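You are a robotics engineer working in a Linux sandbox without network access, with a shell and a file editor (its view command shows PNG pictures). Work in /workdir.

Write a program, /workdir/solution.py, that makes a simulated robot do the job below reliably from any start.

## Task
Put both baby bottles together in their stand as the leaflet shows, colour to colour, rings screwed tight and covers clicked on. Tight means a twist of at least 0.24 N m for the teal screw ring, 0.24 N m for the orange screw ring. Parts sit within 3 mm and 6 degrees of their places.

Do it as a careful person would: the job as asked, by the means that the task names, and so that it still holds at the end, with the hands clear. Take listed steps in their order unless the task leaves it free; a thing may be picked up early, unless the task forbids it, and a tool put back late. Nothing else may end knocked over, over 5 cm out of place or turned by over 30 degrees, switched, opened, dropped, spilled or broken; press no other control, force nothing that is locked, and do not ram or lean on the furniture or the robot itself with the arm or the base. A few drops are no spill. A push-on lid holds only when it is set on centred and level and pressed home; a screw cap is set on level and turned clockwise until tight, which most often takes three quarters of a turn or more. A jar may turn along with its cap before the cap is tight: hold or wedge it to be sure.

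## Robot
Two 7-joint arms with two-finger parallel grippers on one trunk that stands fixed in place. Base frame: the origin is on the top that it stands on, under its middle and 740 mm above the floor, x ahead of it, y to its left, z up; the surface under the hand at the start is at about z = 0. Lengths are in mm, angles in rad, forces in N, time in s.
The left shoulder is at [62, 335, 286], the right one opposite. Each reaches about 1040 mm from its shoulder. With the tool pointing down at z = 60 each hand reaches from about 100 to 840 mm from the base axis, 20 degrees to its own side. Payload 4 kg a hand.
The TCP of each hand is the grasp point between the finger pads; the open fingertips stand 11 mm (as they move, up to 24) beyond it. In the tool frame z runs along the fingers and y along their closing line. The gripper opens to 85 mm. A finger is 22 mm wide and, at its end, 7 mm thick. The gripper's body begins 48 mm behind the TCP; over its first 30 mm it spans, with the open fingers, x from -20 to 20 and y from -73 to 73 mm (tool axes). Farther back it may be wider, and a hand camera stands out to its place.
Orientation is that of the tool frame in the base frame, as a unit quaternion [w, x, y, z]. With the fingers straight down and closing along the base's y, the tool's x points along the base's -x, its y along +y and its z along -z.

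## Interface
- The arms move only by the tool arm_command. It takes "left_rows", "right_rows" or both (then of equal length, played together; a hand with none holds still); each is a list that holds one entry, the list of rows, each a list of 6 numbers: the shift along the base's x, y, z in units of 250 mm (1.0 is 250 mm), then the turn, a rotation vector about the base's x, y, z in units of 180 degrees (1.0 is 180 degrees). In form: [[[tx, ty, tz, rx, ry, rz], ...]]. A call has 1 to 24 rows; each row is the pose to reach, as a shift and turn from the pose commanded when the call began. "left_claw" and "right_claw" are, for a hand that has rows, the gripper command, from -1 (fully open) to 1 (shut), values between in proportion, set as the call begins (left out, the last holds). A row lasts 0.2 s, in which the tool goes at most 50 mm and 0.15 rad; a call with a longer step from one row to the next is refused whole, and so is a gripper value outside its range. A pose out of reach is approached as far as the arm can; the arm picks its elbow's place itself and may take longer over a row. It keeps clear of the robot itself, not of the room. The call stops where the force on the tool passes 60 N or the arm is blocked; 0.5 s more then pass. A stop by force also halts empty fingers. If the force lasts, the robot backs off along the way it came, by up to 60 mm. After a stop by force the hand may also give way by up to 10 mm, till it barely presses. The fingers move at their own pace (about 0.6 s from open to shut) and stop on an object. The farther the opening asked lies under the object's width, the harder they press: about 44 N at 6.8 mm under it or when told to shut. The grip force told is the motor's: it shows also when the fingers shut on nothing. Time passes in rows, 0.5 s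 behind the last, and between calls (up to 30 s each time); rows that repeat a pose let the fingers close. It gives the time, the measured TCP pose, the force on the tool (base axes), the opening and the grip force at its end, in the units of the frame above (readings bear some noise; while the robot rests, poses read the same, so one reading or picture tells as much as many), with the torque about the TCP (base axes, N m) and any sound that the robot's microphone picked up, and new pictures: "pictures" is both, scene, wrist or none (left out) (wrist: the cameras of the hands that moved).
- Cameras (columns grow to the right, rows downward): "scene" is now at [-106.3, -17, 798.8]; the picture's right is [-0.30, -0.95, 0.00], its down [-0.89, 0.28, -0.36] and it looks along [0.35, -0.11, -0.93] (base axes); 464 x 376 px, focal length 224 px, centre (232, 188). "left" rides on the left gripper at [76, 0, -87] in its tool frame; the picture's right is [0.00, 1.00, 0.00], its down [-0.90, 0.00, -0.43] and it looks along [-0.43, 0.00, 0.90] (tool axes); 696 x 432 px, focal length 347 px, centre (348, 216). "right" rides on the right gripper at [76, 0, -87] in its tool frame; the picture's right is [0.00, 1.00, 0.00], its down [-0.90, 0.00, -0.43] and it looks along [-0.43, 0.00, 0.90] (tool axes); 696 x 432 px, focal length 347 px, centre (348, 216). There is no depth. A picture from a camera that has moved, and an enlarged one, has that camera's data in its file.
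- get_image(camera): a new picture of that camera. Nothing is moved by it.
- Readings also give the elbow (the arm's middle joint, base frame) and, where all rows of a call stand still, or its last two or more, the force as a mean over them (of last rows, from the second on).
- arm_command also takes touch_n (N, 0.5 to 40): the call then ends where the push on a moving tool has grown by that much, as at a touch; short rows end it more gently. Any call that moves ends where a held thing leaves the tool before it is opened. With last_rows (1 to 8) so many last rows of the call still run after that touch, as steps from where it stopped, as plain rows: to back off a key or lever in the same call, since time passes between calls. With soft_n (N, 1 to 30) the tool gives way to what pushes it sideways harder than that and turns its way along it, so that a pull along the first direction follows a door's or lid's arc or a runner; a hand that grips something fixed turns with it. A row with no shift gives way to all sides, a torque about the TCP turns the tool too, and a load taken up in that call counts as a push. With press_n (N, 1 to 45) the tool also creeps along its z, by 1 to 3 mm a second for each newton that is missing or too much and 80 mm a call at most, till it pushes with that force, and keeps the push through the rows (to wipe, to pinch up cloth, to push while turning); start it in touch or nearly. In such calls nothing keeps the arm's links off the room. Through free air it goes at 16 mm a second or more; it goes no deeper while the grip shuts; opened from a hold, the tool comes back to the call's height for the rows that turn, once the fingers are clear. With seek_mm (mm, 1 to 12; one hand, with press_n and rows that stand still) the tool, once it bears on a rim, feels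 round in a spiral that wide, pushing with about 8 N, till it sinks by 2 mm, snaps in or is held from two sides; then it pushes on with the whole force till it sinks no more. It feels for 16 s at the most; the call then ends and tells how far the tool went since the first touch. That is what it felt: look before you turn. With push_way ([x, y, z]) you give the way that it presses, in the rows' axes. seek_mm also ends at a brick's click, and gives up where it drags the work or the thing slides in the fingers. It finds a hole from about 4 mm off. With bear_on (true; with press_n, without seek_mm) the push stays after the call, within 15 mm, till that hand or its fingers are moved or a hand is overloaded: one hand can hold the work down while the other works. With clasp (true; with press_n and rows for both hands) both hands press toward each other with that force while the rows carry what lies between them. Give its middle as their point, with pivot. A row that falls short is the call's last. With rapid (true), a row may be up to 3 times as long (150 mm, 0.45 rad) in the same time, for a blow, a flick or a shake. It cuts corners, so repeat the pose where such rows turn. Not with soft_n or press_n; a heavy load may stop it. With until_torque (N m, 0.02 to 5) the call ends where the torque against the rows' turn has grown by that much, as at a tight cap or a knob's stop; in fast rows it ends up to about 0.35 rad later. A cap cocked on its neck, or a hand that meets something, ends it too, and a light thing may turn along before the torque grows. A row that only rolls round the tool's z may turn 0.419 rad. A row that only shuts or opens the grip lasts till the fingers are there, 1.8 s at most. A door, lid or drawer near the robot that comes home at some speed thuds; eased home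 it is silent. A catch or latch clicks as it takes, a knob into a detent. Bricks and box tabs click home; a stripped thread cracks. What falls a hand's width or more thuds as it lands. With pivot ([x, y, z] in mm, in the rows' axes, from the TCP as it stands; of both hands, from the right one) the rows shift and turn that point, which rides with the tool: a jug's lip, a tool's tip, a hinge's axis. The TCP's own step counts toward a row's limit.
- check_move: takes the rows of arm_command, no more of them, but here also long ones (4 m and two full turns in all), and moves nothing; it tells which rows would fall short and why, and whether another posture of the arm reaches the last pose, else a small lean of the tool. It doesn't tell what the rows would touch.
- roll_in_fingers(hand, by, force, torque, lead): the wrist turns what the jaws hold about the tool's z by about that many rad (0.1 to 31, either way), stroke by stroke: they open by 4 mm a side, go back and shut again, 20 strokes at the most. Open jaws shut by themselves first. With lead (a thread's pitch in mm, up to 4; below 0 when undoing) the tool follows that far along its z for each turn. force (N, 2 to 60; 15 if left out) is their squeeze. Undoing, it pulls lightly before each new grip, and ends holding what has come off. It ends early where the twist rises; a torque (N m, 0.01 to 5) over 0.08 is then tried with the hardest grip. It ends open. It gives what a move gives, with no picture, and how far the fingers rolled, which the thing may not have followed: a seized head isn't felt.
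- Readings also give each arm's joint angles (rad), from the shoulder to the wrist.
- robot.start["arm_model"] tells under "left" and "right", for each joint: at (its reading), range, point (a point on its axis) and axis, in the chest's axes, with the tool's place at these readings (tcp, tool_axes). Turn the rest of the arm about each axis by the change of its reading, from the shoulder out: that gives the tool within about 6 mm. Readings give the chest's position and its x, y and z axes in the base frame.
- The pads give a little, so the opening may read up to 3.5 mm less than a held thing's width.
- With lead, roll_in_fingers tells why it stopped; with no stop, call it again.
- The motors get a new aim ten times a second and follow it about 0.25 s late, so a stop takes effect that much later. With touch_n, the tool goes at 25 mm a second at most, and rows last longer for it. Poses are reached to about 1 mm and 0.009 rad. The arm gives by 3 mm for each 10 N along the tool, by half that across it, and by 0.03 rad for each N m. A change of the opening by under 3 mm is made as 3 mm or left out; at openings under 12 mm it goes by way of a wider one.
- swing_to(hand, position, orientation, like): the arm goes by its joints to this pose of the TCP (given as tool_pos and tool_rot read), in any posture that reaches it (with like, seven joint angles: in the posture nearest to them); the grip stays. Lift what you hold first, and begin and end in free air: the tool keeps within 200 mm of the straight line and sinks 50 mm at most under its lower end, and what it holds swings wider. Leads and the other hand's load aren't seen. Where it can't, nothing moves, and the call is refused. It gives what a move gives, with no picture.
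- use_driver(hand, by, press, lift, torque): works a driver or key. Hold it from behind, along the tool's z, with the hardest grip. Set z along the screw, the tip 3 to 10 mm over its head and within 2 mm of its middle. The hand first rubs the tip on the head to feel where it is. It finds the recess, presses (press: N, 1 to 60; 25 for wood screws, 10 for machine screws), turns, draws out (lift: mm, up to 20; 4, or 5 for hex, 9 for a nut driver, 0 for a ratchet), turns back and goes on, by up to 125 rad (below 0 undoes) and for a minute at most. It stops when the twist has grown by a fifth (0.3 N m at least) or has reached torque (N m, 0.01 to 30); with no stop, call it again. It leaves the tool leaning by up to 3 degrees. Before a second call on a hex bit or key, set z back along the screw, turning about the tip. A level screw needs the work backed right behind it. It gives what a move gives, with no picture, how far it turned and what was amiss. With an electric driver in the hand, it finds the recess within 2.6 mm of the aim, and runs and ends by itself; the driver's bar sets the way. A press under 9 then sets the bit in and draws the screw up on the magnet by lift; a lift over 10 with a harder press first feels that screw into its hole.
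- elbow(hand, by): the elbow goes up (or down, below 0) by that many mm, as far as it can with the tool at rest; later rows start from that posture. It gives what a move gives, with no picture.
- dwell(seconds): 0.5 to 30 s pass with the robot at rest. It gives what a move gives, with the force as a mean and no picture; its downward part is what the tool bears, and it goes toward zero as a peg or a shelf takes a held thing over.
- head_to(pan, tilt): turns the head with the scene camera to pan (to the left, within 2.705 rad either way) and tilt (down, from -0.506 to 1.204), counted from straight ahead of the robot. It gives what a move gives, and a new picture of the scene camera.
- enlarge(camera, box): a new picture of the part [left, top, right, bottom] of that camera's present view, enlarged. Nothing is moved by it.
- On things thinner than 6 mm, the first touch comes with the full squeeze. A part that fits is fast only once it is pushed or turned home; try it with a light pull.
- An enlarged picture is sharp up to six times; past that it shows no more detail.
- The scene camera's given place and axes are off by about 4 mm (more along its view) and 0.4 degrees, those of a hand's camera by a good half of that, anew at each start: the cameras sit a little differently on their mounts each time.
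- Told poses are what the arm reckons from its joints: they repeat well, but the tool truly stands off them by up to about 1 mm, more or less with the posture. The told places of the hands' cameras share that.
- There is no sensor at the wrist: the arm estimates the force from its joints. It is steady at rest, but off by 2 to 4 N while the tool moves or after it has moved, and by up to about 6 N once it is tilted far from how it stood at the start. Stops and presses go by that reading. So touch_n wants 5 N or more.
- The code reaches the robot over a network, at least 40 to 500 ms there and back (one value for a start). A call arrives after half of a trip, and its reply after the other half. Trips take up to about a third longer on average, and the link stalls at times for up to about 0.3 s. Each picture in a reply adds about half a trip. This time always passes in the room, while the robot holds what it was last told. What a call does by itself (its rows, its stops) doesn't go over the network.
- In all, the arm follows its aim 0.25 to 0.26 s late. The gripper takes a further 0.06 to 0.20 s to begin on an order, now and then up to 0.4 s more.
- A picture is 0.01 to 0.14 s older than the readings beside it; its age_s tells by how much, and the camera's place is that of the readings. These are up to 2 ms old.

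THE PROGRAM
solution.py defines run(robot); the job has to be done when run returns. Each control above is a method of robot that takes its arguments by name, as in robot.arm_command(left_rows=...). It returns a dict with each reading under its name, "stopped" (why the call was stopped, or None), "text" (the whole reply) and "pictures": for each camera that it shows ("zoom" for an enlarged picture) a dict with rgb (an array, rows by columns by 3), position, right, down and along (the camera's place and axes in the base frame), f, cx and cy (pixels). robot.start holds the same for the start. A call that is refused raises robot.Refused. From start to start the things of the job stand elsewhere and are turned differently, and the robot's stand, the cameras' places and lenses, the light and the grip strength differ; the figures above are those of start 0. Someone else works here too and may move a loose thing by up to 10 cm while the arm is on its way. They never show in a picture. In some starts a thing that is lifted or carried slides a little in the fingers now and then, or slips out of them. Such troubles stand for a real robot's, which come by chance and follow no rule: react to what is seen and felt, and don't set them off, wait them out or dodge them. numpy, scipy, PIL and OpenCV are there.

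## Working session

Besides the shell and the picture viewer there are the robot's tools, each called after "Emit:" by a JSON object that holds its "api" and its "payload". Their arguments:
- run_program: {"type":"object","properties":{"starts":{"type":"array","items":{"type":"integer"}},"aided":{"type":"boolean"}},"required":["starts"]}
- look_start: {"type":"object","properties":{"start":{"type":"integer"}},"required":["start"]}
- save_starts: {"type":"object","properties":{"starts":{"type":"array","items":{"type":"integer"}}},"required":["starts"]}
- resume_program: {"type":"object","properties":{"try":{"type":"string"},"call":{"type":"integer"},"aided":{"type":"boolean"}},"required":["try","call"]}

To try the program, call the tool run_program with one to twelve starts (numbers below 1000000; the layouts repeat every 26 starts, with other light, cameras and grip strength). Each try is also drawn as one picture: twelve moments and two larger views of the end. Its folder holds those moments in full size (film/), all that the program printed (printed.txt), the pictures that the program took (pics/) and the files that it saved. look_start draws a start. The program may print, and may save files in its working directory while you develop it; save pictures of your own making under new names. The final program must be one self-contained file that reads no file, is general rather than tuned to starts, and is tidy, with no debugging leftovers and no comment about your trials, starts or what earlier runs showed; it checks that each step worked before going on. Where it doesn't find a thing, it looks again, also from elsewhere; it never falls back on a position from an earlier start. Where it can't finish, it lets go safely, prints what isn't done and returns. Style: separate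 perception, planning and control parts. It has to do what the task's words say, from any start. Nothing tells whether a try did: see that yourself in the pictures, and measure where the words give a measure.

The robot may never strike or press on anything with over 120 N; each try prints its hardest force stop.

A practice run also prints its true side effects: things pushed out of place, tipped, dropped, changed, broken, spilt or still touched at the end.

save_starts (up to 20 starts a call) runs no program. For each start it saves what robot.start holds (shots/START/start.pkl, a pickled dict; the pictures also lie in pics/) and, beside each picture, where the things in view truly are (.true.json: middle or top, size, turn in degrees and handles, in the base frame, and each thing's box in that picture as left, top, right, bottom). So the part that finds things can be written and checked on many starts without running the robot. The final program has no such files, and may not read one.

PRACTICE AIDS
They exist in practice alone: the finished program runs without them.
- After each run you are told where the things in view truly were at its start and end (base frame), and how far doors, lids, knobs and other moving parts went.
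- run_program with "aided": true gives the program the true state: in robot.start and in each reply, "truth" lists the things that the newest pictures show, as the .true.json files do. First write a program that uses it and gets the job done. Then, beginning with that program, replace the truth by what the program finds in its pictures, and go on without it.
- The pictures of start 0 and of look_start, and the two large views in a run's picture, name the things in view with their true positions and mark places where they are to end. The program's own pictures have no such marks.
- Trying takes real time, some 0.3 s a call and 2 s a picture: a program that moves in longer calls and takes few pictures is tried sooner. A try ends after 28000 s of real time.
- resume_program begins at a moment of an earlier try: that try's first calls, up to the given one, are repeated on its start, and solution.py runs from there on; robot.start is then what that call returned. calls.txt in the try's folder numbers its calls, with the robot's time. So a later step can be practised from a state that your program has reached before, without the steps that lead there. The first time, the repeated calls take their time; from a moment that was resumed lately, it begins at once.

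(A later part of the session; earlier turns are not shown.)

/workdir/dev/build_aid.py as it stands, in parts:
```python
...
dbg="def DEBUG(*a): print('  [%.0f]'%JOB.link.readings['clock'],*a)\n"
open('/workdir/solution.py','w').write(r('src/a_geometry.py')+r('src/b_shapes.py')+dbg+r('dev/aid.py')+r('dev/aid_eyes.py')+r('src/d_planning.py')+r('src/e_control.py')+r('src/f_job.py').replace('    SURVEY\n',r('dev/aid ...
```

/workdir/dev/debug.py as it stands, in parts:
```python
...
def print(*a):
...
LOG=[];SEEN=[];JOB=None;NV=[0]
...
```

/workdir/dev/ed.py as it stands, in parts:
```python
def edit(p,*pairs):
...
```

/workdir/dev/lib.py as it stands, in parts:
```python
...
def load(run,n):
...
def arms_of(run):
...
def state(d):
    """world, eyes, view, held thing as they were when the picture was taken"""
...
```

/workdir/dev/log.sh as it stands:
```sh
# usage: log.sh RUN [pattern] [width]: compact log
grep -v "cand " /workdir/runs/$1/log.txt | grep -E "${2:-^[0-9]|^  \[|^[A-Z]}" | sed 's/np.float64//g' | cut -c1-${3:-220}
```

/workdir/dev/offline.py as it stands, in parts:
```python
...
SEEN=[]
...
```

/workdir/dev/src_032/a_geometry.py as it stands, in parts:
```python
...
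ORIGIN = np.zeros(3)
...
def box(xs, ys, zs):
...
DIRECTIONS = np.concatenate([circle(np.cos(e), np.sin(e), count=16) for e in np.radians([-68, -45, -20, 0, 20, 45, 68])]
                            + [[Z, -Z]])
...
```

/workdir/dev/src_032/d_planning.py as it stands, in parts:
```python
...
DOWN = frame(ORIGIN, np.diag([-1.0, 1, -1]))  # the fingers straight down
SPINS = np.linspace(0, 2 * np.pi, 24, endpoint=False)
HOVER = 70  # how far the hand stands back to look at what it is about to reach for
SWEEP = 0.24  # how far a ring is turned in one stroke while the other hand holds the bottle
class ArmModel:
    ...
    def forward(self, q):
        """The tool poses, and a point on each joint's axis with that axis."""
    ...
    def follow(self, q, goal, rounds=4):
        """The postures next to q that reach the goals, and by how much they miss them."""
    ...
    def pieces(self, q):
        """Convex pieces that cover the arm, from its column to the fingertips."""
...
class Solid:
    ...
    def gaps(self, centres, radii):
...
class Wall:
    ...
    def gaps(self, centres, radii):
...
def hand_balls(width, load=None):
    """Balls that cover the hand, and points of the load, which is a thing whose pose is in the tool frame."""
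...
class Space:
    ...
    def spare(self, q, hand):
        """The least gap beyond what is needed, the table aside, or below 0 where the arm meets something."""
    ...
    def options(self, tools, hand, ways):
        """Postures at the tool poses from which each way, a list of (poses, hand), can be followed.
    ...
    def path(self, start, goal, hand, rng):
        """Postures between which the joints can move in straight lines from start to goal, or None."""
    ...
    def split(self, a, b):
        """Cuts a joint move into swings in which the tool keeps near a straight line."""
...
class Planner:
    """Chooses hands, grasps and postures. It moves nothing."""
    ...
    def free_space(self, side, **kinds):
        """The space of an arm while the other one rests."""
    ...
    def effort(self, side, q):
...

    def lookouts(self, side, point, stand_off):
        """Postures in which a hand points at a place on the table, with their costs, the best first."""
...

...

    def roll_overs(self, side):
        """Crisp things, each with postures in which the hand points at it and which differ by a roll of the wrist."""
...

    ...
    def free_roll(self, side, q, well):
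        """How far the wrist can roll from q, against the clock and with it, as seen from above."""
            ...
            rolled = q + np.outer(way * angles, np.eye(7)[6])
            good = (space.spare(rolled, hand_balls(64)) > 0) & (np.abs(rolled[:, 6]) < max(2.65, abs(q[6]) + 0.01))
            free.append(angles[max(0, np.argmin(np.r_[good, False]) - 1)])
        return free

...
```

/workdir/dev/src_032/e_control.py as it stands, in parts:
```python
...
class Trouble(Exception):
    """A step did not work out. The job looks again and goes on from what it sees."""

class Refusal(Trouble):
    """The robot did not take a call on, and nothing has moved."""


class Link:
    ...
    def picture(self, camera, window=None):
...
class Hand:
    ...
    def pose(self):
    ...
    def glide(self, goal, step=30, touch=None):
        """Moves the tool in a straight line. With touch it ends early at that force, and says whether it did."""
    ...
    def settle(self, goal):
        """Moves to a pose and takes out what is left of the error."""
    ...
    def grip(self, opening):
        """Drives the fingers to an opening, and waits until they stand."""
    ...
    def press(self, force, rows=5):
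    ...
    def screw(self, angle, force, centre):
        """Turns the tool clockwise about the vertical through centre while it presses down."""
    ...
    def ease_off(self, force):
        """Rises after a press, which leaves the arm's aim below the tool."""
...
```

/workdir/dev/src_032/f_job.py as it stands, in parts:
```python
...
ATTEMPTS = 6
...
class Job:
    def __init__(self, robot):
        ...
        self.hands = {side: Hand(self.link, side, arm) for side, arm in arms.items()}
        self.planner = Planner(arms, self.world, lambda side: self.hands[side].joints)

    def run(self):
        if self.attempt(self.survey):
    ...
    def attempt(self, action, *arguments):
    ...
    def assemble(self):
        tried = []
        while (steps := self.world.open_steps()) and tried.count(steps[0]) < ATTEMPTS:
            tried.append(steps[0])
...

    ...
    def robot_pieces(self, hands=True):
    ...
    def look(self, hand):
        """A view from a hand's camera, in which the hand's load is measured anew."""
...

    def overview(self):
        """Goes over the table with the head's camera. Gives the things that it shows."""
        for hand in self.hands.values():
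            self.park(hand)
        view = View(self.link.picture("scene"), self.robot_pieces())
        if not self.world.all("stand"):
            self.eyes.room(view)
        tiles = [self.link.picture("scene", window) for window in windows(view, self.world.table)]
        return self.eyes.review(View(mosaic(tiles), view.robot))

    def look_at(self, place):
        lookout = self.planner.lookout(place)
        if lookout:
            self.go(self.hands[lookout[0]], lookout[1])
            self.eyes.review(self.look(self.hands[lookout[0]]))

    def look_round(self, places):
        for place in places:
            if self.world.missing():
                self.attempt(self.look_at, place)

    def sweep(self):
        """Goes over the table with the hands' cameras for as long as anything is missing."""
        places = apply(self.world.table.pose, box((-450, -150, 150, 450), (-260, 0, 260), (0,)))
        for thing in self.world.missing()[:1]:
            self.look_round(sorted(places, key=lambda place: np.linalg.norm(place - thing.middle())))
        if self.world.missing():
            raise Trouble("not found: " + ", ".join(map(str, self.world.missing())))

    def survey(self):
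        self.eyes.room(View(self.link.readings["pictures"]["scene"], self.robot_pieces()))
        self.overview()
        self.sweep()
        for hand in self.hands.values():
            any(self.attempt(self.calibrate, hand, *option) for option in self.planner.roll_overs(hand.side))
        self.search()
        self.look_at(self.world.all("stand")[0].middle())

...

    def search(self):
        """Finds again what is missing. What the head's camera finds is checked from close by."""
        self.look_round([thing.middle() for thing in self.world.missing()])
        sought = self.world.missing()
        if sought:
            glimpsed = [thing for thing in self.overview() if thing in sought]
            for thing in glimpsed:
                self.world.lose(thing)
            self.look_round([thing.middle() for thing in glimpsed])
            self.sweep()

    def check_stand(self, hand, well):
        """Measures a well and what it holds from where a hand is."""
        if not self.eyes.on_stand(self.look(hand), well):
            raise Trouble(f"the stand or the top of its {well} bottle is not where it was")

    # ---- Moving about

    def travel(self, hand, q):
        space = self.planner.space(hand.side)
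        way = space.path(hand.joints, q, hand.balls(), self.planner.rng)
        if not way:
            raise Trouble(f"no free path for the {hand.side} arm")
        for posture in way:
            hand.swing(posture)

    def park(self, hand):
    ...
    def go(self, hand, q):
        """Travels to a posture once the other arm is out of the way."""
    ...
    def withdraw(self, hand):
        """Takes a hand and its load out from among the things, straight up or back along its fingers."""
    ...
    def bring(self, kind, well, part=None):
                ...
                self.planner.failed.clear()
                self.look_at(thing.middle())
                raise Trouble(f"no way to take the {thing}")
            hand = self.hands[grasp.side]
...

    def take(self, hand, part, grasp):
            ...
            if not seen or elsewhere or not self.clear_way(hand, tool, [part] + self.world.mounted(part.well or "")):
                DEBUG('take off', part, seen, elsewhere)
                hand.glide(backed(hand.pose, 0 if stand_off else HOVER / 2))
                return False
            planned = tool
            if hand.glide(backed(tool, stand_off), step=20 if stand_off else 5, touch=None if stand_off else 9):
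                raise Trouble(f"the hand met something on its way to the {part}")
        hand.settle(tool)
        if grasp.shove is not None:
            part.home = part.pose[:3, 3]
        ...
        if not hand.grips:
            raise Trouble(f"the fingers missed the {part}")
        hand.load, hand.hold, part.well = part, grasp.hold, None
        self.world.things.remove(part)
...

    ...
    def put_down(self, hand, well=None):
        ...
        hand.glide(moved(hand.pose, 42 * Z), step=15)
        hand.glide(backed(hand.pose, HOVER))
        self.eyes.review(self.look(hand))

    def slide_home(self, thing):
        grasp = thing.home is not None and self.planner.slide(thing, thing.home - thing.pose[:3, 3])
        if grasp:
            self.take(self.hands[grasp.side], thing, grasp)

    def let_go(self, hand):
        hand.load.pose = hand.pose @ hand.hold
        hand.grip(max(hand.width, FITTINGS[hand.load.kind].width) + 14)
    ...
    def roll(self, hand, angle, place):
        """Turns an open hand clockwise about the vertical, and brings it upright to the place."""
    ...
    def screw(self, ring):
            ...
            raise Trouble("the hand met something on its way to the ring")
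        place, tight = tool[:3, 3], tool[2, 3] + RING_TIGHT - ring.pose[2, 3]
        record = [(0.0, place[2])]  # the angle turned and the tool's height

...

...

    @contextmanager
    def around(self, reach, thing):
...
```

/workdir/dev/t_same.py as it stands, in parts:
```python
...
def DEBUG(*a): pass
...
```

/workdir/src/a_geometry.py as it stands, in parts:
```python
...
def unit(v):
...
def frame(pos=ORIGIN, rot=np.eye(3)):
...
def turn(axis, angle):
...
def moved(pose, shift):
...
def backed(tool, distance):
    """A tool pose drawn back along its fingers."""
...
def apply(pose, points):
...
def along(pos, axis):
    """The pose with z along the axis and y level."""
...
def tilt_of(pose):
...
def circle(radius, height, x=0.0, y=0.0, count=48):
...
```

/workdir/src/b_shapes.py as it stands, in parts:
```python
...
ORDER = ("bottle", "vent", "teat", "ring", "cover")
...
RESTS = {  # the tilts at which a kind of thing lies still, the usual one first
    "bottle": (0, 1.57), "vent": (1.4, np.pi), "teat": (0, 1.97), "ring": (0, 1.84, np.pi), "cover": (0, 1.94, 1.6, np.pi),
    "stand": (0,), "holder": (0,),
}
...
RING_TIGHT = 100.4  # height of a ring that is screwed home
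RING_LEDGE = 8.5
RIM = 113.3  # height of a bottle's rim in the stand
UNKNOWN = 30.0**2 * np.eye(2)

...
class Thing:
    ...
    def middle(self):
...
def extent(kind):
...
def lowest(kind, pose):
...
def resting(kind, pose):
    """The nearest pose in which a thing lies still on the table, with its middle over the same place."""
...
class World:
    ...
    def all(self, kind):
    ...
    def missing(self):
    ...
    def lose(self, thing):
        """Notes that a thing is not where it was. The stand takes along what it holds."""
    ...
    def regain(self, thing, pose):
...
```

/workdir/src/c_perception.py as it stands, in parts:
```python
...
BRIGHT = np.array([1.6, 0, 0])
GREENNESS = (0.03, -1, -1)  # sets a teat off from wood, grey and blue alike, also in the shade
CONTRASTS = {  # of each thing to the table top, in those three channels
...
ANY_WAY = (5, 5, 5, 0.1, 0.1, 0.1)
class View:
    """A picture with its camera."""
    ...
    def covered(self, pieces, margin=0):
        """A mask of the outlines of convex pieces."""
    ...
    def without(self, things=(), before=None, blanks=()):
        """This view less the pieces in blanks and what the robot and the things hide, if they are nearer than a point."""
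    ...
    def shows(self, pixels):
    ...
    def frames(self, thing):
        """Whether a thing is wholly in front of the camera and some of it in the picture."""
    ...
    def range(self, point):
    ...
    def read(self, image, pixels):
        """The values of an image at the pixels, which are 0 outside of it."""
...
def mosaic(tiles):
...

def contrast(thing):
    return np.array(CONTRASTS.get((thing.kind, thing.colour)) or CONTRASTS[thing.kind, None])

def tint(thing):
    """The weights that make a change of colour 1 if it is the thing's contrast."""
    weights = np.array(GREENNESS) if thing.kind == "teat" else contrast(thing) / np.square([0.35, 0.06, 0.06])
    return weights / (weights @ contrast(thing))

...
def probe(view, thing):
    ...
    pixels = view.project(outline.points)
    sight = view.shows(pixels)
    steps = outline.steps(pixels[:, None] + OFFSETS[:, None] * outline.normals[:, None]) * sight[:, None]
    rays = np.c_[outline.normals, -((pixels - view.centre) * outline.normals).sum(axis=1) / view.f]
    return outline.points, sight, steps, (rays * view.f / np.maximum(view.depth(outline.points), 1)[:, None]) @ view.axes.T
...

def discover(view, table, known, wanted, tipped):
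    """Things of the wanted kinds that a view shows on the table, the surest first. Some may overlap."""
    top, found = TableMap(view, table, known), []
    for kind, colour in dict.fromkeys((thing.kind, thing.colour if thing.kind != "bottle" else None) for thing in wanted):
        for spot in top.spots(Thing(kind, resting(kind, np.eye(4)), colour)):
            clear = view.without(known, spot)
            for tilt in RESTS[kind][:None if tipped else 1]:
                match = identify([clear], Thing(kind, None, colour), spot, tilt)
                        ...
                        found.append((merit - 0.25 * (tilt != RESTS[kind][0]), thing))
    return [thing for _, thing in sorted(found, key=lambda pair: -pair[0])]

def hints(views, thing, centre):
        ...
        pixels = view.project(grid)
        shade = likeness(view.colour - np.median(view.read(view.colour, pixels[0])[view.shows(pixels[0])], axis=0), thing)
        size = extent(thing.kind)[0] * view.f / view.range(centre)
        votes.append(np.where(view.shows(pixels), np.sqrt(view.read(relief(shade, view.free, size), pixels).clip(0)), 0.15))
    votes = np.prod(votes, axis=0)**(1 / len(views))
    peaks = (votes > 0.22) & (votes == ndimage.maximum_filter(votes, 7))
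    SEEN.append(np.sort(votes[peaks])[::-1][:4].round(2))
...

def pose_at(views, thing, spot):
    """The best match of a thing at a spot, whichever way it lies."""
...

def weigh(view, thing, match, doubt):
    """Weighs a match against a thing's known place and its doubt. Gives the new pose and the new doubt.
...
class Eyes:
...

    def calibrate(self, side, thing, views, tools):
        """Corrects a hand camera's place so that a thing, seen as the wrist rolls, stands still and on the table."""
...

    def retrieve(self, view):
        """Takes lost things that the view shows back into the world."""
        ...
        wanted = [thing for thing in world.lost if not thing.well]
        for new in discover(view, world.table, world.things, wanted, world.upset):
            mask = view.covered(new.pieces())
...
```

```bash
cd /workdir/dev; cat t_plan.py t_drop.py; grep -l -i shove ../runs/*/log.txt | head; cat > /tmp/e5.py <<'E'
from ed import edit
edit('src/c_perception.py',
("GREENNESS = (0.03, -1, -1)","PALENESS = (2.5, -1.5, 1.5)  # sets a tipped bottle off from wood and from the stand\nGREENNESS = (0.03, -1, -1)"),
("""    weights = np.array(GREENNESS) if thing.kind == "teat" else contrast(thing) / np.square([0.35, 0.06, 0.06])
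""","""    weights = contrast(thing) / np.square([0.35, 0.06, 0.06])
    if thing.kind == "teat" or (thing.kind == "bottle" and tilt_of(thing.pose) > 0.5):
        weights = np.array(GREENNESS if thing.kind == "teat" else PALENESS)
"""),
("def discover(view, table, known, wanted, tipped):\n    \"\"\"Things of the wanted kinds that a view shows on the table, the surest first.",
 "def discover(view, table, known, wanted):\n    \"\"\"Things of the wanted kinds that a view shows lying as usual on the table, the surest first."),
(("            for tilt in RESTS[kind][:None if tipped else 1]:","    return [thing for _, thing in sorted(found"),
'''            match = identify([clear], Thing(kind, None, colour), spot, RESTS[kind][0])
            thing = Thing(kind, match.pose, colour)
            inside = view.colour[(view.covered(thing.pieces()) & clear.free) > 0]
            if match.holds() and len(inside):
                off_colour = unlikeness(np.median(inside, axis=0) - top.wood, contrast(thing))
                thing.colour = star_colour(inside) if kind == "bottle" else colour
                merit = match.worth() - 0.2 * max(0, off_colour - 0.8) + 0.1 * (kind == "bottle" and thing.colour is not None)
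                LOG.append((thing, match, True, off_colour, merit))
                if merit > 0.58:
                    found.append((merit, thing))
'''),
("        for spot in top.spots(Thing(kind, resting(kind, np.eye(4)), colour)):","        for spot in top.spots(model(kind, colour)):"),
("def contrast(thing):",'''def model(kind, colour):
    return Thing(kind, resting(kind, np.eye(4)), colour)


def contrast(thing):'''),
("""        votes.append(np.where(view.shows(pixels), np.sqrt(view.read(relief(shade, view.free, size), pixels).clip(0)), 0.15))
""","""        votes.append(np.where(sight, np.sqrt(view.read(relief(shade, view.free, size), pixels).clip(0)), 0.15))
"""),
("""        shade = likeness(view.colour - np.median(view.read(view.colour, pixels[0])[view.shows(pixels[0])], axis=0), thing)
""","""        sight = view.shows(pixels)
        shade = likeness(view.colour - np.median(view.read(view.colour, pixels[0])[sight[0]], axis=0), thing)
"""),
("(votes > 0.22)","(votes > 0.27)"),
(("def pose_at(views","def weigh("),'''def any_pose(views, thing, spot):
    """The best match of a thing near a spot, whichever way it is turned and whatever bears it."""
    def matches(poses, count, step):
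        shifts = plane_grid(ORIGIN, (count + 0.5) * step, step) + np.arange(-count, count + 1)[:, None, None, None] * step * Z
        return [match for pose in poses for match in scan(views, replace(thing, pose=pose), shifts)
                if lowest(thing.kind, match.pose) > -1.5 * step]

    inward, step = frame(-Thing(thing.kind, np.eye(4)).middle()), max(5, extent(thing.kind).max() / 12)
    poses = leaders(matches([along(spot, axis) @ inward for axis in DIRECTIONS], 4, step), 16)
    for share in (0.7, 0.45, 0.25):
        tips = [np.linalg.inv(inward) @ turn(axis, 0.36 * share) @ inward for axis in circle(1, 0, count=6)] + [np.eye(4)]
        poses = leaders(matches([pose @ tip for pose in poses for tip in tips], 2, share * step), int(16 * share))
    return max((fit(views, replace(thing, pose=pose), ANY_WAY) for pose in poses), key=Match.worth, default=Match(thing.pose, 0, 0))


def recognise(views, thing, spot):
    """The best match of a thing near a spot. It is taken to lie on the table unless it plainly leans on something."""
    flat = max((identify(views, thing, spot, tilt) for tilt in RESTS[thing.kind]), key=Match.worth)
    if flat.worth() > 0.92:
        return flat
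    propped = any_pose(views, thing, spot)
    SEEN.append(('flat/propped', round(flat.worth(), 2), round(tilt_of(flat.pose), 2), round(propped.worth(), 2), round(tilt_of(propped.pose), 2)))
    return propped if propped.worth() > flat.worth() + 0.08 else flat


'''),
(("    def retrieve(self, view):","        for new in discover"),'''    def examine(self, views, part, place):
        """Takes a lost part back into the world if several views of a place show it, whichever way it lies.

        Otherwise gives the spot that is most worth another look, if there is one."""
        things, sought = self.world.things, model(part.kind, part.colour)
        alike = [piece for thing in things for piece in thing.pieces()
                 if thing.kind in ("leaflet", "bottle") or likeness(contrast(thing), sought) > 0.3]
        spots = hints([view.without(blanks=alike) for view in views], sought, place * (1, 1, 0))[:2]
        for spot in spots:
            clear = [view.without(things, spot) for view in views if view.frames(Thing(part.kind, frame(spot)))]
            match = recognise(clear, part, spot) if len(clear) > 1 else Match(part.pose, 0, 0)
            SEEN.append(('examine ' + str(part), spot.round(), round(match.score, 2), round(match.shown, 2), round(tilt_of(match.pose), 2)))
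            if match.shown > 0.45 and match.score > (0.6 if part.kind == "bottle" else 0.68):
                self.world.regain(part, match.pose)
                part.doubt = 2.0**2 * np.eye(2)
                return None
        return spots[0] if len(spots) else None

    def retrieve(self, view):
        """Takes lost things that the view shows back into the world. One view does not tell how a tipped part lies."""
        world, found, taken = self.world, [], view.covered([])
        wanted = [thing for thing in world.lost if not thing.well and not (world.upset and thing.kind in ORDER)]
'''),
("world.things, wanted, world.upset)","world.things, wanted)"),
)
edit('src/d_planning.py',
("HOVER = 70","CAMERA = np.array([76.0, 0, -87])  # in the tool frame\nHOVER = 70"),
(("    def lookouts(self","    def roll_overs"),'''    def lookouts(self, side, point, stand_off, before=()):
        """Postures in which a hand points at a place on the table, with their costs, the best first.

        Its camera should have a clear sight of the place, and from another side than from the points in before."""
        space, point = self.free_space(side), point * (1, 1, 0)
        spins, leans = (grid.ravel() for grid in np.meshgrid(SPINS, (0, 0.45, -0.45, 0.9)))
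        tools = frame(point) @ turn(Z, spins) @ turn(Y, leans) @ DOWN @ frame(-stand_off * Z)
        index, cost, (q,) = space.options(tools, hand_balls(85), [[]])
        rays = unit(apply(tools[index], CAMERA[None]) - point)
        sight = point + 15 * Z + rays * np.arange(45, 200, 20)[:, None]
        cost = cost + self.effort(side, q) + (2 if before else 20) * np.abs(leans[index])
        cost += 3 * np.any([solid.gaps(sight, np.full(sight.shape[1], 10)) < 0 for solid in space.solids], axis=0)
        for eye in before:
            cost += 15 * np.maximum(0, 0.7 - np.arccos(np.minimum(1, rays[:, 0] @ unit(eye - point))))
        return sorted(zip(cost, q), key=lambda option: option[0])

    def lookout(self, point, before=()):
        """An arm and a posture in which its camera has a place on the table well in view, or None."""
        found = [(cost, side, q) for side in self.arms for cost, q in self.lookouts(side, point, 250, before)[:1]]
        return min(found, key=lambda option: option[0])[1:] if found else None

'''))
edit('src/f_job.py',
(("    def overview(self):","    def calibrate(self"),'''    def overview(self):
        """Goes over the table with the head's camera. Gives its view."""
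        for hand in self.hands.values():
            self.park(hand)
        view = View(self.link.picture("scene"), self.robot_pieces())
        if not self.world.all("stand"):
            self.eyes.room(view)
        view = View(mosaic([self.link.picture("scene", window) for window in windows(view, self.world.table)]), view.robot)
        self.eyes.review(view)
        return view

    def look_at(self, place, views=None):
        """Looks at a place with a hand's camera. The view is added to those given, and taken from another side."""
        views = [] if views is None else views
        lookout = self.planner.lookout(place, [view.eye for view in views])
        if lookout:
            self.go(self.hands[lookout[0]], lookout[1])
            views.append(self.look(self.hands[lookout[0]]))
            self.eyes.review(views[-1])

    def all_over(self, thing):
        """Places that cover the table, the nearest to a thing first."""
        places = apply(self.world.table.pose, box((-450, -150, 150, 450), (-260, 0, 260), (0,)))
        return sorted(places, key=lambda place: np.linalg.norm(place - thing.middle()))

    def survey(self):
        self.eyes.room(View(self.link.readings["pictures"]["scene"], self.robot_pieces()))
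        self.overview()
        for place in self.all_over(self.world.lost[0]) if self.world.lost else ():
            if self.world.missing():
                self.attempt(self.look_at, place)
        for hand in self.hands.values():
            any(self.attempt(self.calibrate, hand, *option) for option in self.planner.roll_overs(hand.side))
        self.search()
        self.look_at(self.world.all("stand")[0].middle())

'''),
(("    def search(self):","    def check_stand"),'''    def search(self):
        """Finds again what is missing: where it was last, where the head's camera shows its colour, or anywhere."""
        def places(thing):
            yield thing.middle()
            view = self.overview()
            yield from TableMap(view, self.world.table, self.world.things).spots(model(thing.kind, thing.colour))[:4]
            yield from self.all_over(thing)

        for _ in range(2 * len(self.world.missing())):
            for thing in sorted(self.world.missing(), key=lambda thing: thing.kind != "stand")[:1]:
                if not any(self.examine(thing, place) for place in places(thing)):
                    raise Missing(f"the {thing} is not to be found")
        if self.world.missing():
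            raise Trouble("things keep going missing")

    def examine(self, thing, place):
        """Seeks a lost thing round a place from three sides, and once more where its colour showed."""
        for _ in range(2):
            views = []
            for _ in range(3):
                if place is not None and thing in self.world.lost:
                    self.attempt(self.look_at, place, views)
            place = self.eyes.examine(views, thing, place) if thing in self.world.lost and len(views) > 1 else None
        return thing not in self.world.lost

'''),
)
edit('src/e_control.py',("class Refusal(Trouble):",'''class Missing(Trouble):
    """A thing has been sought all over the table in vain."""


class Refusal(Trouble):'''))
E
PYTHONPATH=. python3 /tmp/e5.py
```

```text
exec(open('/workdir/dev/offline.py').read())
for n in map(int,sys.argv[1:]):
    st,arms,w,Q,P=setup(n); out=[]; t0=time.time()
    for s in arms: Q[s]=P.rest(s)
    for kind in ORDER:
        for col in COLOURS:
            c=w.loose(kind,col)
            if not c: out.append(kind+' missing'); continue
            part=c[0]; g=P.direct(part,col); tag=''
            if not g:
                g=P.relay(part,col); tag='R'
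            if not g: out.append(f'{kind} FAIL {part.pose[:2,3].round()}')
            else:
                nm=g.key[2]
                out.append(f"{kind[0]}{tag}{g.side[0]}{nm if not isinstance(nm,tuple) else str(nm)+str(g.key[3])}:{g.cost:.1f}")
                o=P.other(g.side); Q[o]=P.rest(o)
                way=P.space(g.side).path(Q[g.side],g.posture,hand_balls(g.opening),P.rng)
                out[-1]+=f'/{len(way) if way else "NOPATH"}'; Q[g.side]=g.lifted
            part.pose=w.seat(kind,col); part.well=col
    print(n,'%.0fs'%(time.time()-t0),' '.join(out),flush=True)
exec(open('/workdir/dev/offline.py').read())
rng=np.random.default_rng(int(sys.argv[1])); import collections; res=collections.defaultdict(list)
for it in range(int(sys.argv[2])):
    n=int(rng.integers(26)); st,arms,w,Q,P=setup(n)
    for s in arms: Q[s]=P.rest(s)
    kind,tilt=[(k,t) for k in ORDER for t in RESTS[k] if t>0][rng.integers(7)]; well=COLOURS[rng.integers(2)]
    for k,c in [(k,c) for k in ORDER for c in COLOURS]:
        l=w.loose(k,c)
        if not l: l=[Thing(k,frame([500,0,0]),None if k in('vent','teat') else c)]; w.things+=l
        if (k,c)==(kind,well): part=l[0]; break
        l[0].pose=w.seat(k,c); l[0].well=c
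    a,b=part.middle(),w.well_place(well)
    while True:
        p=a+rng.random()*(b-a)+rng.normal(0,50,3); pose=resting(kind,turn(Z,rng.random()*6.28)@turn(Y,tilt)); pose=moved(pose,(p-Thing(kind,pose).middle())*(1,1,0))
        pts=np.concatenate(Thing(kind,pose).pieces()); pts=np.r_[pts,(pts+np.roll(pts,48,0))/2]
        S=[Solid(pc,rot=t.pose[:3,:3]) for t in w.things if t is not part for pc in t.pieces()]+MAST
        gap=min(s.gaps(pts[None],np.zeros(len(pts)))[0] for s in S)
        if gap>0 and all(p@nn<o-30 for nn,o,_ in w.edges): break
    part.pose=pose; t0=time.time()
    g=P.direct(part,well); how='direct'
    if not g: g=P.relay(part,well); how='relay' if g and g.shove is None else 'shove'
    if not g: g=P.make_room(part,well); how='room'; g=g and g[0]
    if not g: how='FAIL'
    res[kind,round(tilt,2)].append(how)
    if how!='direct': print(n,kind,round(tilt,2),p[:2].round(),'gap %.0f'%gap,how,g and g.key[2],'%.0fs'%(time.time()-t0),flush=True)
for k,v in sorted(res.items()): print(k,dict(collections.Counter(v)))
```

```bash
cd /workdir; sh dev/log.sh 032_start119 "stroke|no room|missed|come_over" 200 | head -12; grep -n -E " (7[89][0-9]|80[0-9]|81[0-2])\.[0-9]" runs/032_start119/calls.txt | cut -c1-150 | tail -22; sh dev/log.sh 032_start120 "stroke|twist" 170 | head -24
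```

```text
  [777] stroke [[0.0, 135.7], [0.9, 136.5], [1.7, 135.7], [2.6, 135.3], [3.5, 134.3], [4.3, 133.6], [5.2, 133.1]] 130.1
  [812] stroke [[5.2, 133.1], [6.1, 134.0], [6.9, 133.6], [7.8, 132.6], [8.7, 129.9], [9.5, 128.9], [10.4, 129.0]] 130.1
     v97 come_over:r@745 | stand,0.97,0.39,0.5 | teal ring,teal,0.99,0.61,2.1 | teat,orange,0.99,0.45,0.9
812 s: no room to turn the ring
  [860] stroke [[0.0, 135.7], [0.9, 136.5], [1.7, 136.3], [2.6, 136.4], [3.5, 136.3], [4.3, 136.2], [5.2, 136.1]] 130.1
     v98 come_over:r@821 | stand,0.79,0.36,1.1 | teal ring,teal,0.5,0.61,1.4 | teat,orange,1.0,0.32,0.9
876 s: the fingers missed the ring
  [922] stroke [[0.0, 135.7], [0.9, 136.2], [1.7, 136.4], [2.6, 136.2], [3.5, 136.0], [4.3, 136.0], [5.2, 136.1]] 130.1
  [957] stroke [[5.2, 136.1], [6.1, 136.0], [6.9, 135.9], [7.8, 135.9], [8.7, 136.0], [9.5, 135.8], [10.4, 135.8]] 130.1
     v99 come_over:r@890 | stand,0.96,0.34,1.0 | teal ring,teal,0.64,0.61,2.2 | teat,orange,1.0,0.43,1.3
957 s: no room to turn the ring
  [1005] stroke [[0.0, 135.7], [0.9, 136.6], [1.7, 136.7], [2.6, 136.6], [3.5, 136.4], [4.3, 136.3], [5.2, 136.5]] 130.1
398:398 781.3 s arm_command
399:399 785.8 s arm_command
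400:400 787.1 s arm_command
401:401 789.0 s arm_command
402:402 790.5 s arm_command
403:403 792.4 s arm_command
404:404 794.7 s arm_command
405:405 797.0 s arm_command
406:406 799.4 s arm_command
407:407 801.6 s arm_command
408:408 804.0 s arm_command
409:409 806.2 s arm_command
410:410 808.7 s arm_command
411:411 810.3 s arm_command
412:412 811.6 s arm_command
  [621] stroke [[0.0, 135.7], [0.9, 136.1], [1.7, 135.0], [2.6, 133.9], [3.5, 131.2], [4.3, 128.3], [5.2, 127.5]] 130.1
  [644] stroke [[0.9, 136.1], [1.7, 135.0], [2.6, 133.9], [3.5, 131.2], [4.3, 128.3], [5.2, 127.5], [6.1, 128.8]] 130.1
  [737] twist 0.0 -0.19 [-0.12 -0.45  0.2 ] [0.03 0.2  0.05] 33.5 34.0 52.8 52.8
  [776] twist 0.01 -0.19 [-0.08 -0.43  0.23] [0.01 0.15 0.13] 34.0 34.0 52.8 52.5
  [815] twist -0.01 -0.19 [-0.15 -0.29  0.21] [0.06 0.14 0.14] 33.8 33.7 52.8 52.8
  [855] twist 0.02 -0.19 [-0.24 -0.36  0.18] [0.06 0.19 0.04] 34.5 33.2 52.8 52.8
  [894] twist -0.19 -0.19 [ 0.02 -0.36  0.37] [ 0.12 -0.04 -0.01] 33.8 33.5 52.8 52.5
  [933] twist -0.23 -0.19 [-0.02 -0.39  0.44] [0.33 0.13 0.06] 33.8 33.8 52.8 52.8
  [1002] stroke [[0.0, 133.1], [0.9, 134.0], [1.7, 133.5], [2.6, 132.9], [3.5, 131.5], [4.3, 131.4], [5.2, 130.7]] 130.1
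  [1034] stroke [[5.2, 130.7], [6.1, 127.1], [6.9, 125.6], [7.8, 125.4], [8.7, 125.1], [9.5, 124.7], [10.4, 124.3]] 130.1
  [1056] stroke [[6.1, 127.1], [6.9, 125.6], [7.8, 125.4], [8.7, 125.1], [9.5, 124.7], [10.4, 124.3], [11.3, 125.7]] 130.1
  [1132] twist 0.37 -0.33 [-0.11 -0.33 -0.11] [ 0.4  -0.06  0.76] 33.6 33.6 53.1 52.8
  [1157] twist 0.48 -0.33 [ 0.09 -0.72  0.03] [0.37 0.38 0.26] 34.0 33.3 53.1 52.8
1157 s: the teal ring took a twist of 0.48 N m
  [1270] stroke [[0.0, 135.7], [0.9, 136.3], [1.7, 135.4], [2.6, 134.5], [3.5, 132.3], [4.3, 128.9], [5.2, 127.6]] 130.1
  [1292] stroke [[0.9, 136.3], [1.7, 135.4], [2.6, 134.5], [3.5, 132.3], [4.3, 128.9], [5.2, 127.6], [6.1, 128.5]] 130.1
  [1385] twist -0.05 -0.16 [ 0.07 -0.46  0.2 ] [-0.03  0.18  0.07] 33.1 34.0 50.2 52.8
  [1424] twist -0.06 -0.16 [ 0.01 -0.53  0.26] [ 0.21 -0.01  0.05] 34.2 33.8 50.2 52.1
  [1462] twist -0.08 -0.16 [ 0.01 -0.51  0.24] [ 0.09 -0.03  0.12] 33.5 33.8 50.2 52.8
  [1501] twist 0.05 -0.16 [ 0.02 -0.48  0.08] [0.19 0.05 0.08] 33.6 33.1 50.2 52.8
  [1539] twist -0.03 -0.16 [ 0.02 -0.51  0.2 ] [-0.01 -0.13  0.02] 33.8 33.7 50.2 52.5
  [1578] twist -0.03 -0.16 [ 0.08 -0.51  0.23] [0.1  0.11 0.1 ] 33.7 33.8 50.2 52.8
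  [1647] stroke [[0.0, 133.1], [0.9, 133.3], [1.7, 132.7], [2.6, 131.2], [3.5, 125.6], [4.3, 125.3], [5.2, 125.7]] 130.1
  [1738] twist -0.03 -0.08 [ 0.06 -0.59  0.19] [0.29 0.59 0.  ] 34.1 32.8 50.2 47.5
```

```bash
cd /workdir/dev; cat > /tmp/e6.py <<'E'
from ed import edit
edit('src/e_control.py',('''class Missing(Trouble):
    """A thing has been sought all over the table in vain."""


''',''))
edit('src/b_shapes.py',("RING_LEDGE = 8.5\n","RING_LEDGE = 8.5\nLEAD = 4 / (2 * np.pi)  # how far a ring runs down its thread for each radian\n"),("(0, 1.84, np.pi)","(0, 1.85, np.pi)"))
edit('src/d_planning.py',
("""            good = (space.spare(rolled, hand_balls(64)) > 0) & (np.abs(rolled[:, 6]) < max(2.65, abs(q[6]) + 0.01))
""","""            spare = space.spare(rolled, hand_balls(64))
            good = (spare > min(0, spare[0] - 2)) & (np.abs(rolled[:, 6]) < max(2.65, abs(q[6]) + 0.01))
"""))
edit('src/f_job.py',
("""        self.planner = Planner(arms, self.world, lambda side: self.hands[side].joints)
""","""        self.planner = Planner(arms, self.world, lambda side: self.hands[side].joints)
        self.vain_searches = 0
"""),
("and tried.count(steps[0]) < ATTEMPTS:","and tried.count(steps[0]) < ATTEMPTS and self.vain_searches < 2:"),
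("""                    raise Missing(f"the {thing} is not to be found")""","""                    self.vain_searches += 1
                    raise Trouble(f"the {thing} is not to be found")"""),
('''    def all_over(self, thing):
        """Places that cover the table, the nearest to a thing first."""''','''    def all_over(self, start):
        """Places that cover the table, the nearest to a start first."""'''),
("np.linalg.norm(place - thing.middle()))","np.linalg.norm(place - start))"),
("self.all_over(self.world.lost[0]) if self.world.lost else ():","self.all_over(500 * X):"),
("self.all_over(thing)","self.all_over(thing.middle())"),
("""            place = self.eyes.examine(views, thing, place) if thing in self.world.lost and len(views) > 1 else None
""","""            sought = thing in self.world.lost and thing.kind in ORDER and len(views) > 1
            place = self.eyes.examine(views, thing, place) if sought else None
"""),
(("        place, tight = tool[:3, 3], tool[2, 3]","    @contextmanager"),'''        start, turned, sunk = ring.pose[2, 3], 0.0, 0.0
        while turned < (needed := (start - RING_TIGHT) / LEAD + 1.5) or (turned < 18 and ring.pose[2, 3] > RING_TIGHT + 1):
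            back, forth = self.planner.free_roll(hand.side, hand.joints, ring.well)
            if back + forth < 0.5:
                raise Trouble("no room to turn the ring")
            place, stroke = tool[:3, 3] + (ring.pose[2, 3] - start) * Z, min(back + forth, max(2, needed - turned + 0.1))
            self.roll(hand, -back, place + 4 * Z)
            self.roll(hand, 0, place + 1.5 * Z)
            hand.grip(0)
            if not 44 < hand.width < 56:
                raise Trouble("the fingers missed the ring")
            stopped, height, count = hand.press(10), hand.pose[2, 3], int(stroke) + 1
            for _ in range(count):
                if not stopped:
                    stopped, turned = hand.screw(stroke / count, 10 if turned < 2.5 else 20, place), turned + stroke / count
            sunk += height - hand.pose[2, 3]
            ring.pose = frame([*ring.pose[:2, 3], np.clip(start - min(sunk, turned * LEAD), RING_TIGHT, start)])
            DEBUG('stroke', round(turned, 1), round(sunk, 1), round(height - place[2], 1), hand.width)
            hand.grip(62)
            hand.ease_off(20)
            if stopped:
                raise Trouble(stopped)
        self.withdraw(hand)
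        if ring.pose[2, 3] > RING_TIGHT + 2:
            raise Trouble(f"the {ring} has not run down its thread")

'''),
("""        hand.glide(backed(hand.pose, HOVER))
        self.eyes.review(self.look(hand))

    def slide_home""","""        hand.glide(backed(hand.pose, HOVER))
        self.doubt(part)
        self.eyes.review(self.look(hand))

    def doubt(self, part):
        \"\"\"Has a loose part looked at from all sides before it is taken again, if it may have tipped.\"\"\"
        if self.world.upset and part.kind in ORDER and part in self.world.things and not part.well:
            self.world.lose(part)

    def slide_home"""),
("""                DEBUG('take off', part, seen, elsewhere)
""","""                DEBUG('take off', part, seen, elsewhere)
                self.doubt(part)
"""),
("""                raise Trouble(f"the hand met something on its way to the {part}")
        hand.settle(tool)
""","""                self.doubt(part)
                raise Trouble(f"the hand met something on its way to the {part}")
        hand.settle(tool)
"""),
("""            raise Trouble(f"the fingers missed the {part}")
        hand.load, hand.hold""","""            self.doubt(part)
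            raise Trouble(f"the fingers missed the {part}")
        hand.load, hand.hold"""),
("""                self.look_at(thing.middle())
                raise Trouble(f"no way""","""                self.doubt(thing)
                raise Trouble(f"no way"""),
)
E
PYTHONPATH=. python3 /tmp/e6.py; cd ..; sh dev/log.sh 032_start127 "calibrate|fell short|no place|take off|lower" 230 | head -20;  sh dev/log.sh 032_start127 "." 200 | grep -B6 "fell short by 28"; (cd dev; OMP_NUM_THREADS=1 python3 t_plan.py $(seq 0 12) > /tmp/a.txt & OMP_NUM_THREADS=1 python3 t_plan.py $(seq 13 25) > /tmp/b.txt; wait; cat /tmp/a.txt /tmp/b.txt | grep -E "R[lr]|FAIL|NOPATH|missing" | grep -o -E "^[0-9]+|[a-z]R[lr][^:]*:[0-9.]*|\w+ FAIL|NOPATH|\w+ missing" | tr '\n' ' ')
```

```text
     v7 calibrate:l@89
     v8 calibrate:l@96
  [104] calibrate left orange ring [ 4.6790e+02 -2.0252e+02 -2.3000e-01 -1.0500e+00  3.7600e+00] [-0.17 -0.13  2.17 -0.02  0.22 -1.61  0.19 -0.1  -0.56] [((0.97), (1.0)), ((0.98), (1.0)), ((0.99), (1.0))]
     v9 calibrate:l@104 | orange ring,0.98,1.0,0.9 | teal bottle,0.71,1.0,2.7 | orange cover,0.89,1.0,1.3
     v10 calibrate:l@118
     v11 calibrate:l@126
  [133] calibrate left teal ring [  93.88 -112.61   -0.23   -1.05    3.55] [-0.03 -0.06  0.08 -0.04  0.06 -0.13  0.07  0.    0.05] [((1.0), (1.0)), ((0.98), (1.0)), ((1.0), (1.0))]
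     v12 calibrate:l@133 | teat,0.96,1.0,1.5 | teat,0.94,1.0,1.9 | teal ring,1.0,1.0,1.2 | stand,0.82,0.7,3.4
     v13 calibrate:r@146
     v14 calibrate:r@153
  [161] calibrate right orange ring [ 4.6789e+02 -2.0238e+02 -3.3000e-01  3.9000e-01 -1.5600e+00] [ 0.12  0.03 -0.84 -0.04 -0.12 -0.76 -0.07  0.09  1.59] [((0.98), (1.0)), ((0.99), (1.0)), ((0.96), (1.0))]
     v15 calibrate:r@161 | orange ring,0.98,1.0,1.3 | vent,0.98,0.39,0.3 | teal bottle,0.71,0.65,4.2 | stand,0.81,0.77,1.8 | orange cover,1.0,0.29,0.9
     v16 calibrate:r@174
     v17 calibrate:r@182
  [190] calibrate right teat [ 219.38 -247.98   -0.7     0.31   -0.28] [ 0.29  0.15  0.94 -0.33 -0.09 -0.57  0.03 -0.07 -0.38] [((1.0), (1.0)), ((0.99), (1.0)), ((1.0), (1.0))]
     v18 calibrate:r@190 | teat,1.0,0.77,1.4 | teat,1.0,1.0,0.8 | teal ring,1.0,0.65,2.0 | stand,0.85,0.63,2.0 | orange bottle,0.88,0.25,0.2 | orange cover,1.0,0.27,1.2
     v24 lower:r@220 | held teal bottle,False,0.6,0.59,0.74,0.3,11.0 | stand,0.96,0.35,0.6
  [226] lower teal bottle [ 0.2 -0.2 -0.1] [-1.1 -0.3  0.4] 39.2 8.1
     v25 lower:r@223 | held teal bottle,False,0.57,0.59,0.74,0.2,1.4 | stand,0.91,0.41,0.4
264 s: the left hand fell short by 28 mm
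  [226] lower teal bottle [ 0.2 -0.2 -0.1] [-1.1 -0.3  0.4] 39.2 8.1
     v25 lower:r@223 | held teal bottle,False,0.57,0.59,0.74,0.2,1.4 | stand,0.91,0.41,0.4
     v26 mount:r@230 | set teal bottle,0.66,1.0,[0.4,0.2,-0.0]
232 s: the bottle of the teal bottle is in place
     v27 take:l@249 | orange bottle,0.81,1.0,3.1 | vent,0.99,1.0,5.1
     v28 take:l@251 | teat,1.0,0.36,2.6 | teal ring,0.99,0.32,2.4 | orange bottle,0.73,1.0,1.8 | vent,0.97,1.0,1.0
264 s: the left hand fell short by 28 mm
0 vRr(0, 0)7:1.4 vent missing 4 vRr(0.5, 3.141592653589793)7:2.3 6 vRl(0.8, 3.141592653589793)7:2.7 8 vent FAIL 11 vRl(0.5, 3.141592653589793)7:1.9 12 vRl(1.12, 3.141592653589793)13:7.8 23 vent missing 
```

```bash
cd /workdir; sh dev/log.sh 032_start127 "." 160 | grep -A14 "fell short by 53"; cd dev; cat > t_tmp.py <<'E'
from lib import *
d=load('032_start127',28); w,e,v,h=state(d); A=arms_of(d['run']); P=Planner(A,w,lambda s:d['Q'][s])
b=[t for t in w.things if t.kind=='bottle' and t.colour=='orange'][0]
print(b.pose[:3,3],d['tool'][:3,2],d['Q'])
sp=P.space('left',absent=[b]); q=d['Q']['left']; tool=backed(d['tool'],-35)
for dz in(0,30,60,82,110):
    q,m=A['left'].follow(q,moved(tool,dz*Z)[None],10); g=sp.gaps(q,hand_balls(40))[0]; o=np.argsort(g)[:4]
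    print(dz,q[0],m,[(int(i)-len(g) if i>len(g)-3 else int(i),round(g[i])) for i in o],A['left'].room(q), A['left'].forward(q)[1][0,[3,5]].round())
E
python3 t_tmp.py
```

```text
265 s: the left hand fell short by 53 mm
     v29 put_down:l@279 | held orange bottle,False,0.45,0.5,0.82,0.8,2.0 | holder,0.81,0.76,1.0
     v30 put_down:l@289 | holder,0.78,0.76,0.6 | orange bottle,0.68,0.99,2.9
     v31 take:r@308 | teat,0.99,0.85,2.6 | teal ring,1.0,1.0,2.7 | orange bottle,0.98,1.0,1.2
     v32 take:r@311 | teat,1.0,0.38,2.7 | teal ring,1.0,0.57,2.3 | orange bottle,0.88,1.0,0.3
     v33 take:r@323 | held orange bottle,False,0.66,0.82,0.71,0.4,2.6
     v34 mount:r@329 | held orange bottle,False,0.67,0.76,0.69,1.0,2.0 | stand,0.95,0.51,0.2 | teal bottle,teal,0.85,1.0,1.2
     v35 lower:r@332 | held orange bottle,False,0.62,0.71,0.69,0.7,2.3 | stand,0.95,0.41,0.2 | teal bottle,teal,0.91,1.0,0.8
  [339] lower orange bottle [0.2 0.1 1.1] [-0.3  0.3  2.8] 38.9 9.3
     v36 lower:r@334 | held orange bottle,False,0.53,0.68,0.72,0.2,2.5 | stand,0.91,0.41,0.5 | teal bottle,teal,0.92,1.0,0.7
     v37 mount:r@342 | set orange bottle,0.73,1.0,[0.2,-0.6,0.0]
344 s: the bottle of the orange bottle is in place
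     v38 take:l@359 | vent,1.0,1.0,0.2
     v39 take:l@361 | vent,1.0,1.0,0.5
     v40 take:l@371 | held vent,False,0.99,0.99,0.88,1.4,2.0
[ 161.49 -334.66    0.02] [-0.55 -0.11 -0.83] {'left': array([ 1.12,  1.15, -0.03,  0.6 , -0.55,  1.56, -1.27]), 'right': array([ 0.16,  0.05,  0.18,  0.9 , -0.04,  0.51,  1.16])}
0 [ 1.15  1.16 -0.03  0.68 -0.56  1.47 -1.25] [0.] [(37, 22), (38, 57), (3, 73), (7, 74)] [0.57] [[ 224.  -19.  454.]
 [ 338. -301.  371.]]
30 [ 1.15  1.13 -0.03  0.64 -0.56  1.52 -1.29] [0.] [(37, 22), (38, 45), (3, 72), (7, 81)] [0.52] [[ 222.  -15.  464.]
 [ 338. -301.  401.]]
60 [ 1.15  1.11 -0.03  0.59 -0.56  1.58 -1.33] [0.] [(37, 22), (38, 44), (3, 63), (7, 90)] [0.46] [[ 220.  -12.  472.]
 [ 338. -301.  431.]]
82 [ 1.15  1.1  -0.03  0.54 -0.56  1.63 -1.36] [0.] [(37, 22), (38, 43), (3, 61), (7, 95)] [0.41] [[ 219.  -10.  475.]
 [ 338. -301.  453.]]
110 [ 1.15  1.1  -0.03  0.46 -0.56  1.7  -1.4 ] [0.] [(37, 22), (38, 41), (3, 58), (39, 75)] [0.34] [[ 219.  -10.  477.]
 [ 338. -301.  481.]]
```

```bash
cd /workdir; for d in runs/031_* runs/032_*; do python3 - "$d" <<'E'
import sys,os,glob,pickle,time
d=sys.argv[1]; v=sorted(glob.glob(d+'/view*.pkl')); n=len(open(d+'/calls.txt').readlines()); t=open(d+'/calls.txt').readlines()[-1].split()[1]
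f=lambda p:time.strftime('%H:%M:%S',time.gmtime(os.path.getmtime(p)))
print(d[5:],f(v[0]),f(v[-1]),f(d+'/calls.txt'),len(v),n,t)
E
done; ls runs/032_start113 | head -8
```

```text
031_start104 16:41:00 17:14:39 00:00:00 99 643 1012.9
031_start105 16:41:01 17:14:13 00:00:00 84 517 1039.4
031_start106 16:41:28 17:42:09 00:00:00 87 968 1416.8
031_start107 16:41:16 17:12:54 00:00:00 95 602 901.9
031_start108 16:41:26 16:50:42 00:00:00 50 206 375.3
031_start109 16:40:29 17:09:38 00:00:00 87 528 899.7
031_start110 16:40:27 17:07:32 00:00:00 89 533 837.0
031_start111 16:41:27 17:09:53 00:00:00 88 531 898.9
031_start113 16:41:00 16:51:04 00:00:00 59 239 393.6
031_start115 16:41:02 17:19:29 00:00:00 89 603 1095.3
031_start124 16:40:30 17:13:24 00:00:00 99 614 1031.6
031_start125 16:40:31 17:15:47 00:00:00 91 584 1001.5
032_start113 18:14:24 19:08:46 00:00:00 164 757 1308.2
032_start114 18:14:23 19:13:09 00:00:00 144 773 1408.8
032_start117 18:14:55 19:13:57 00:00:00 230 1007 1388.8
032_start118 18:15:03 18:24:49 00:00:00 41 163 296.3
032_start119 18:15:49 19:02:27 00:00:00 103 568 1176.5
032_start120 18:15:05 19:57:16 00:00:00 132 1210 2113.7
032_start121 18:14:19 19:09:02 00:00:00 119 680 1290.9
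032_start122 18:14:22 19:01:13 00:00:00 127 654 1178.8
032_start123 18:15:40 18:36:06 00:00:00 68 305 640.2
032_start126 18:15:47 18:34:42 00:00:00 62 261 505.4
032_start127 18:15:11 19:25:24 00:00:00 145 916 1757.6
032_start128 18:15:45 18:52:07 00:00:00 138 623 1074.1
calls.txt
film
film.png
log.txt
pics
printed.txt
solution.py
start.pkl
```

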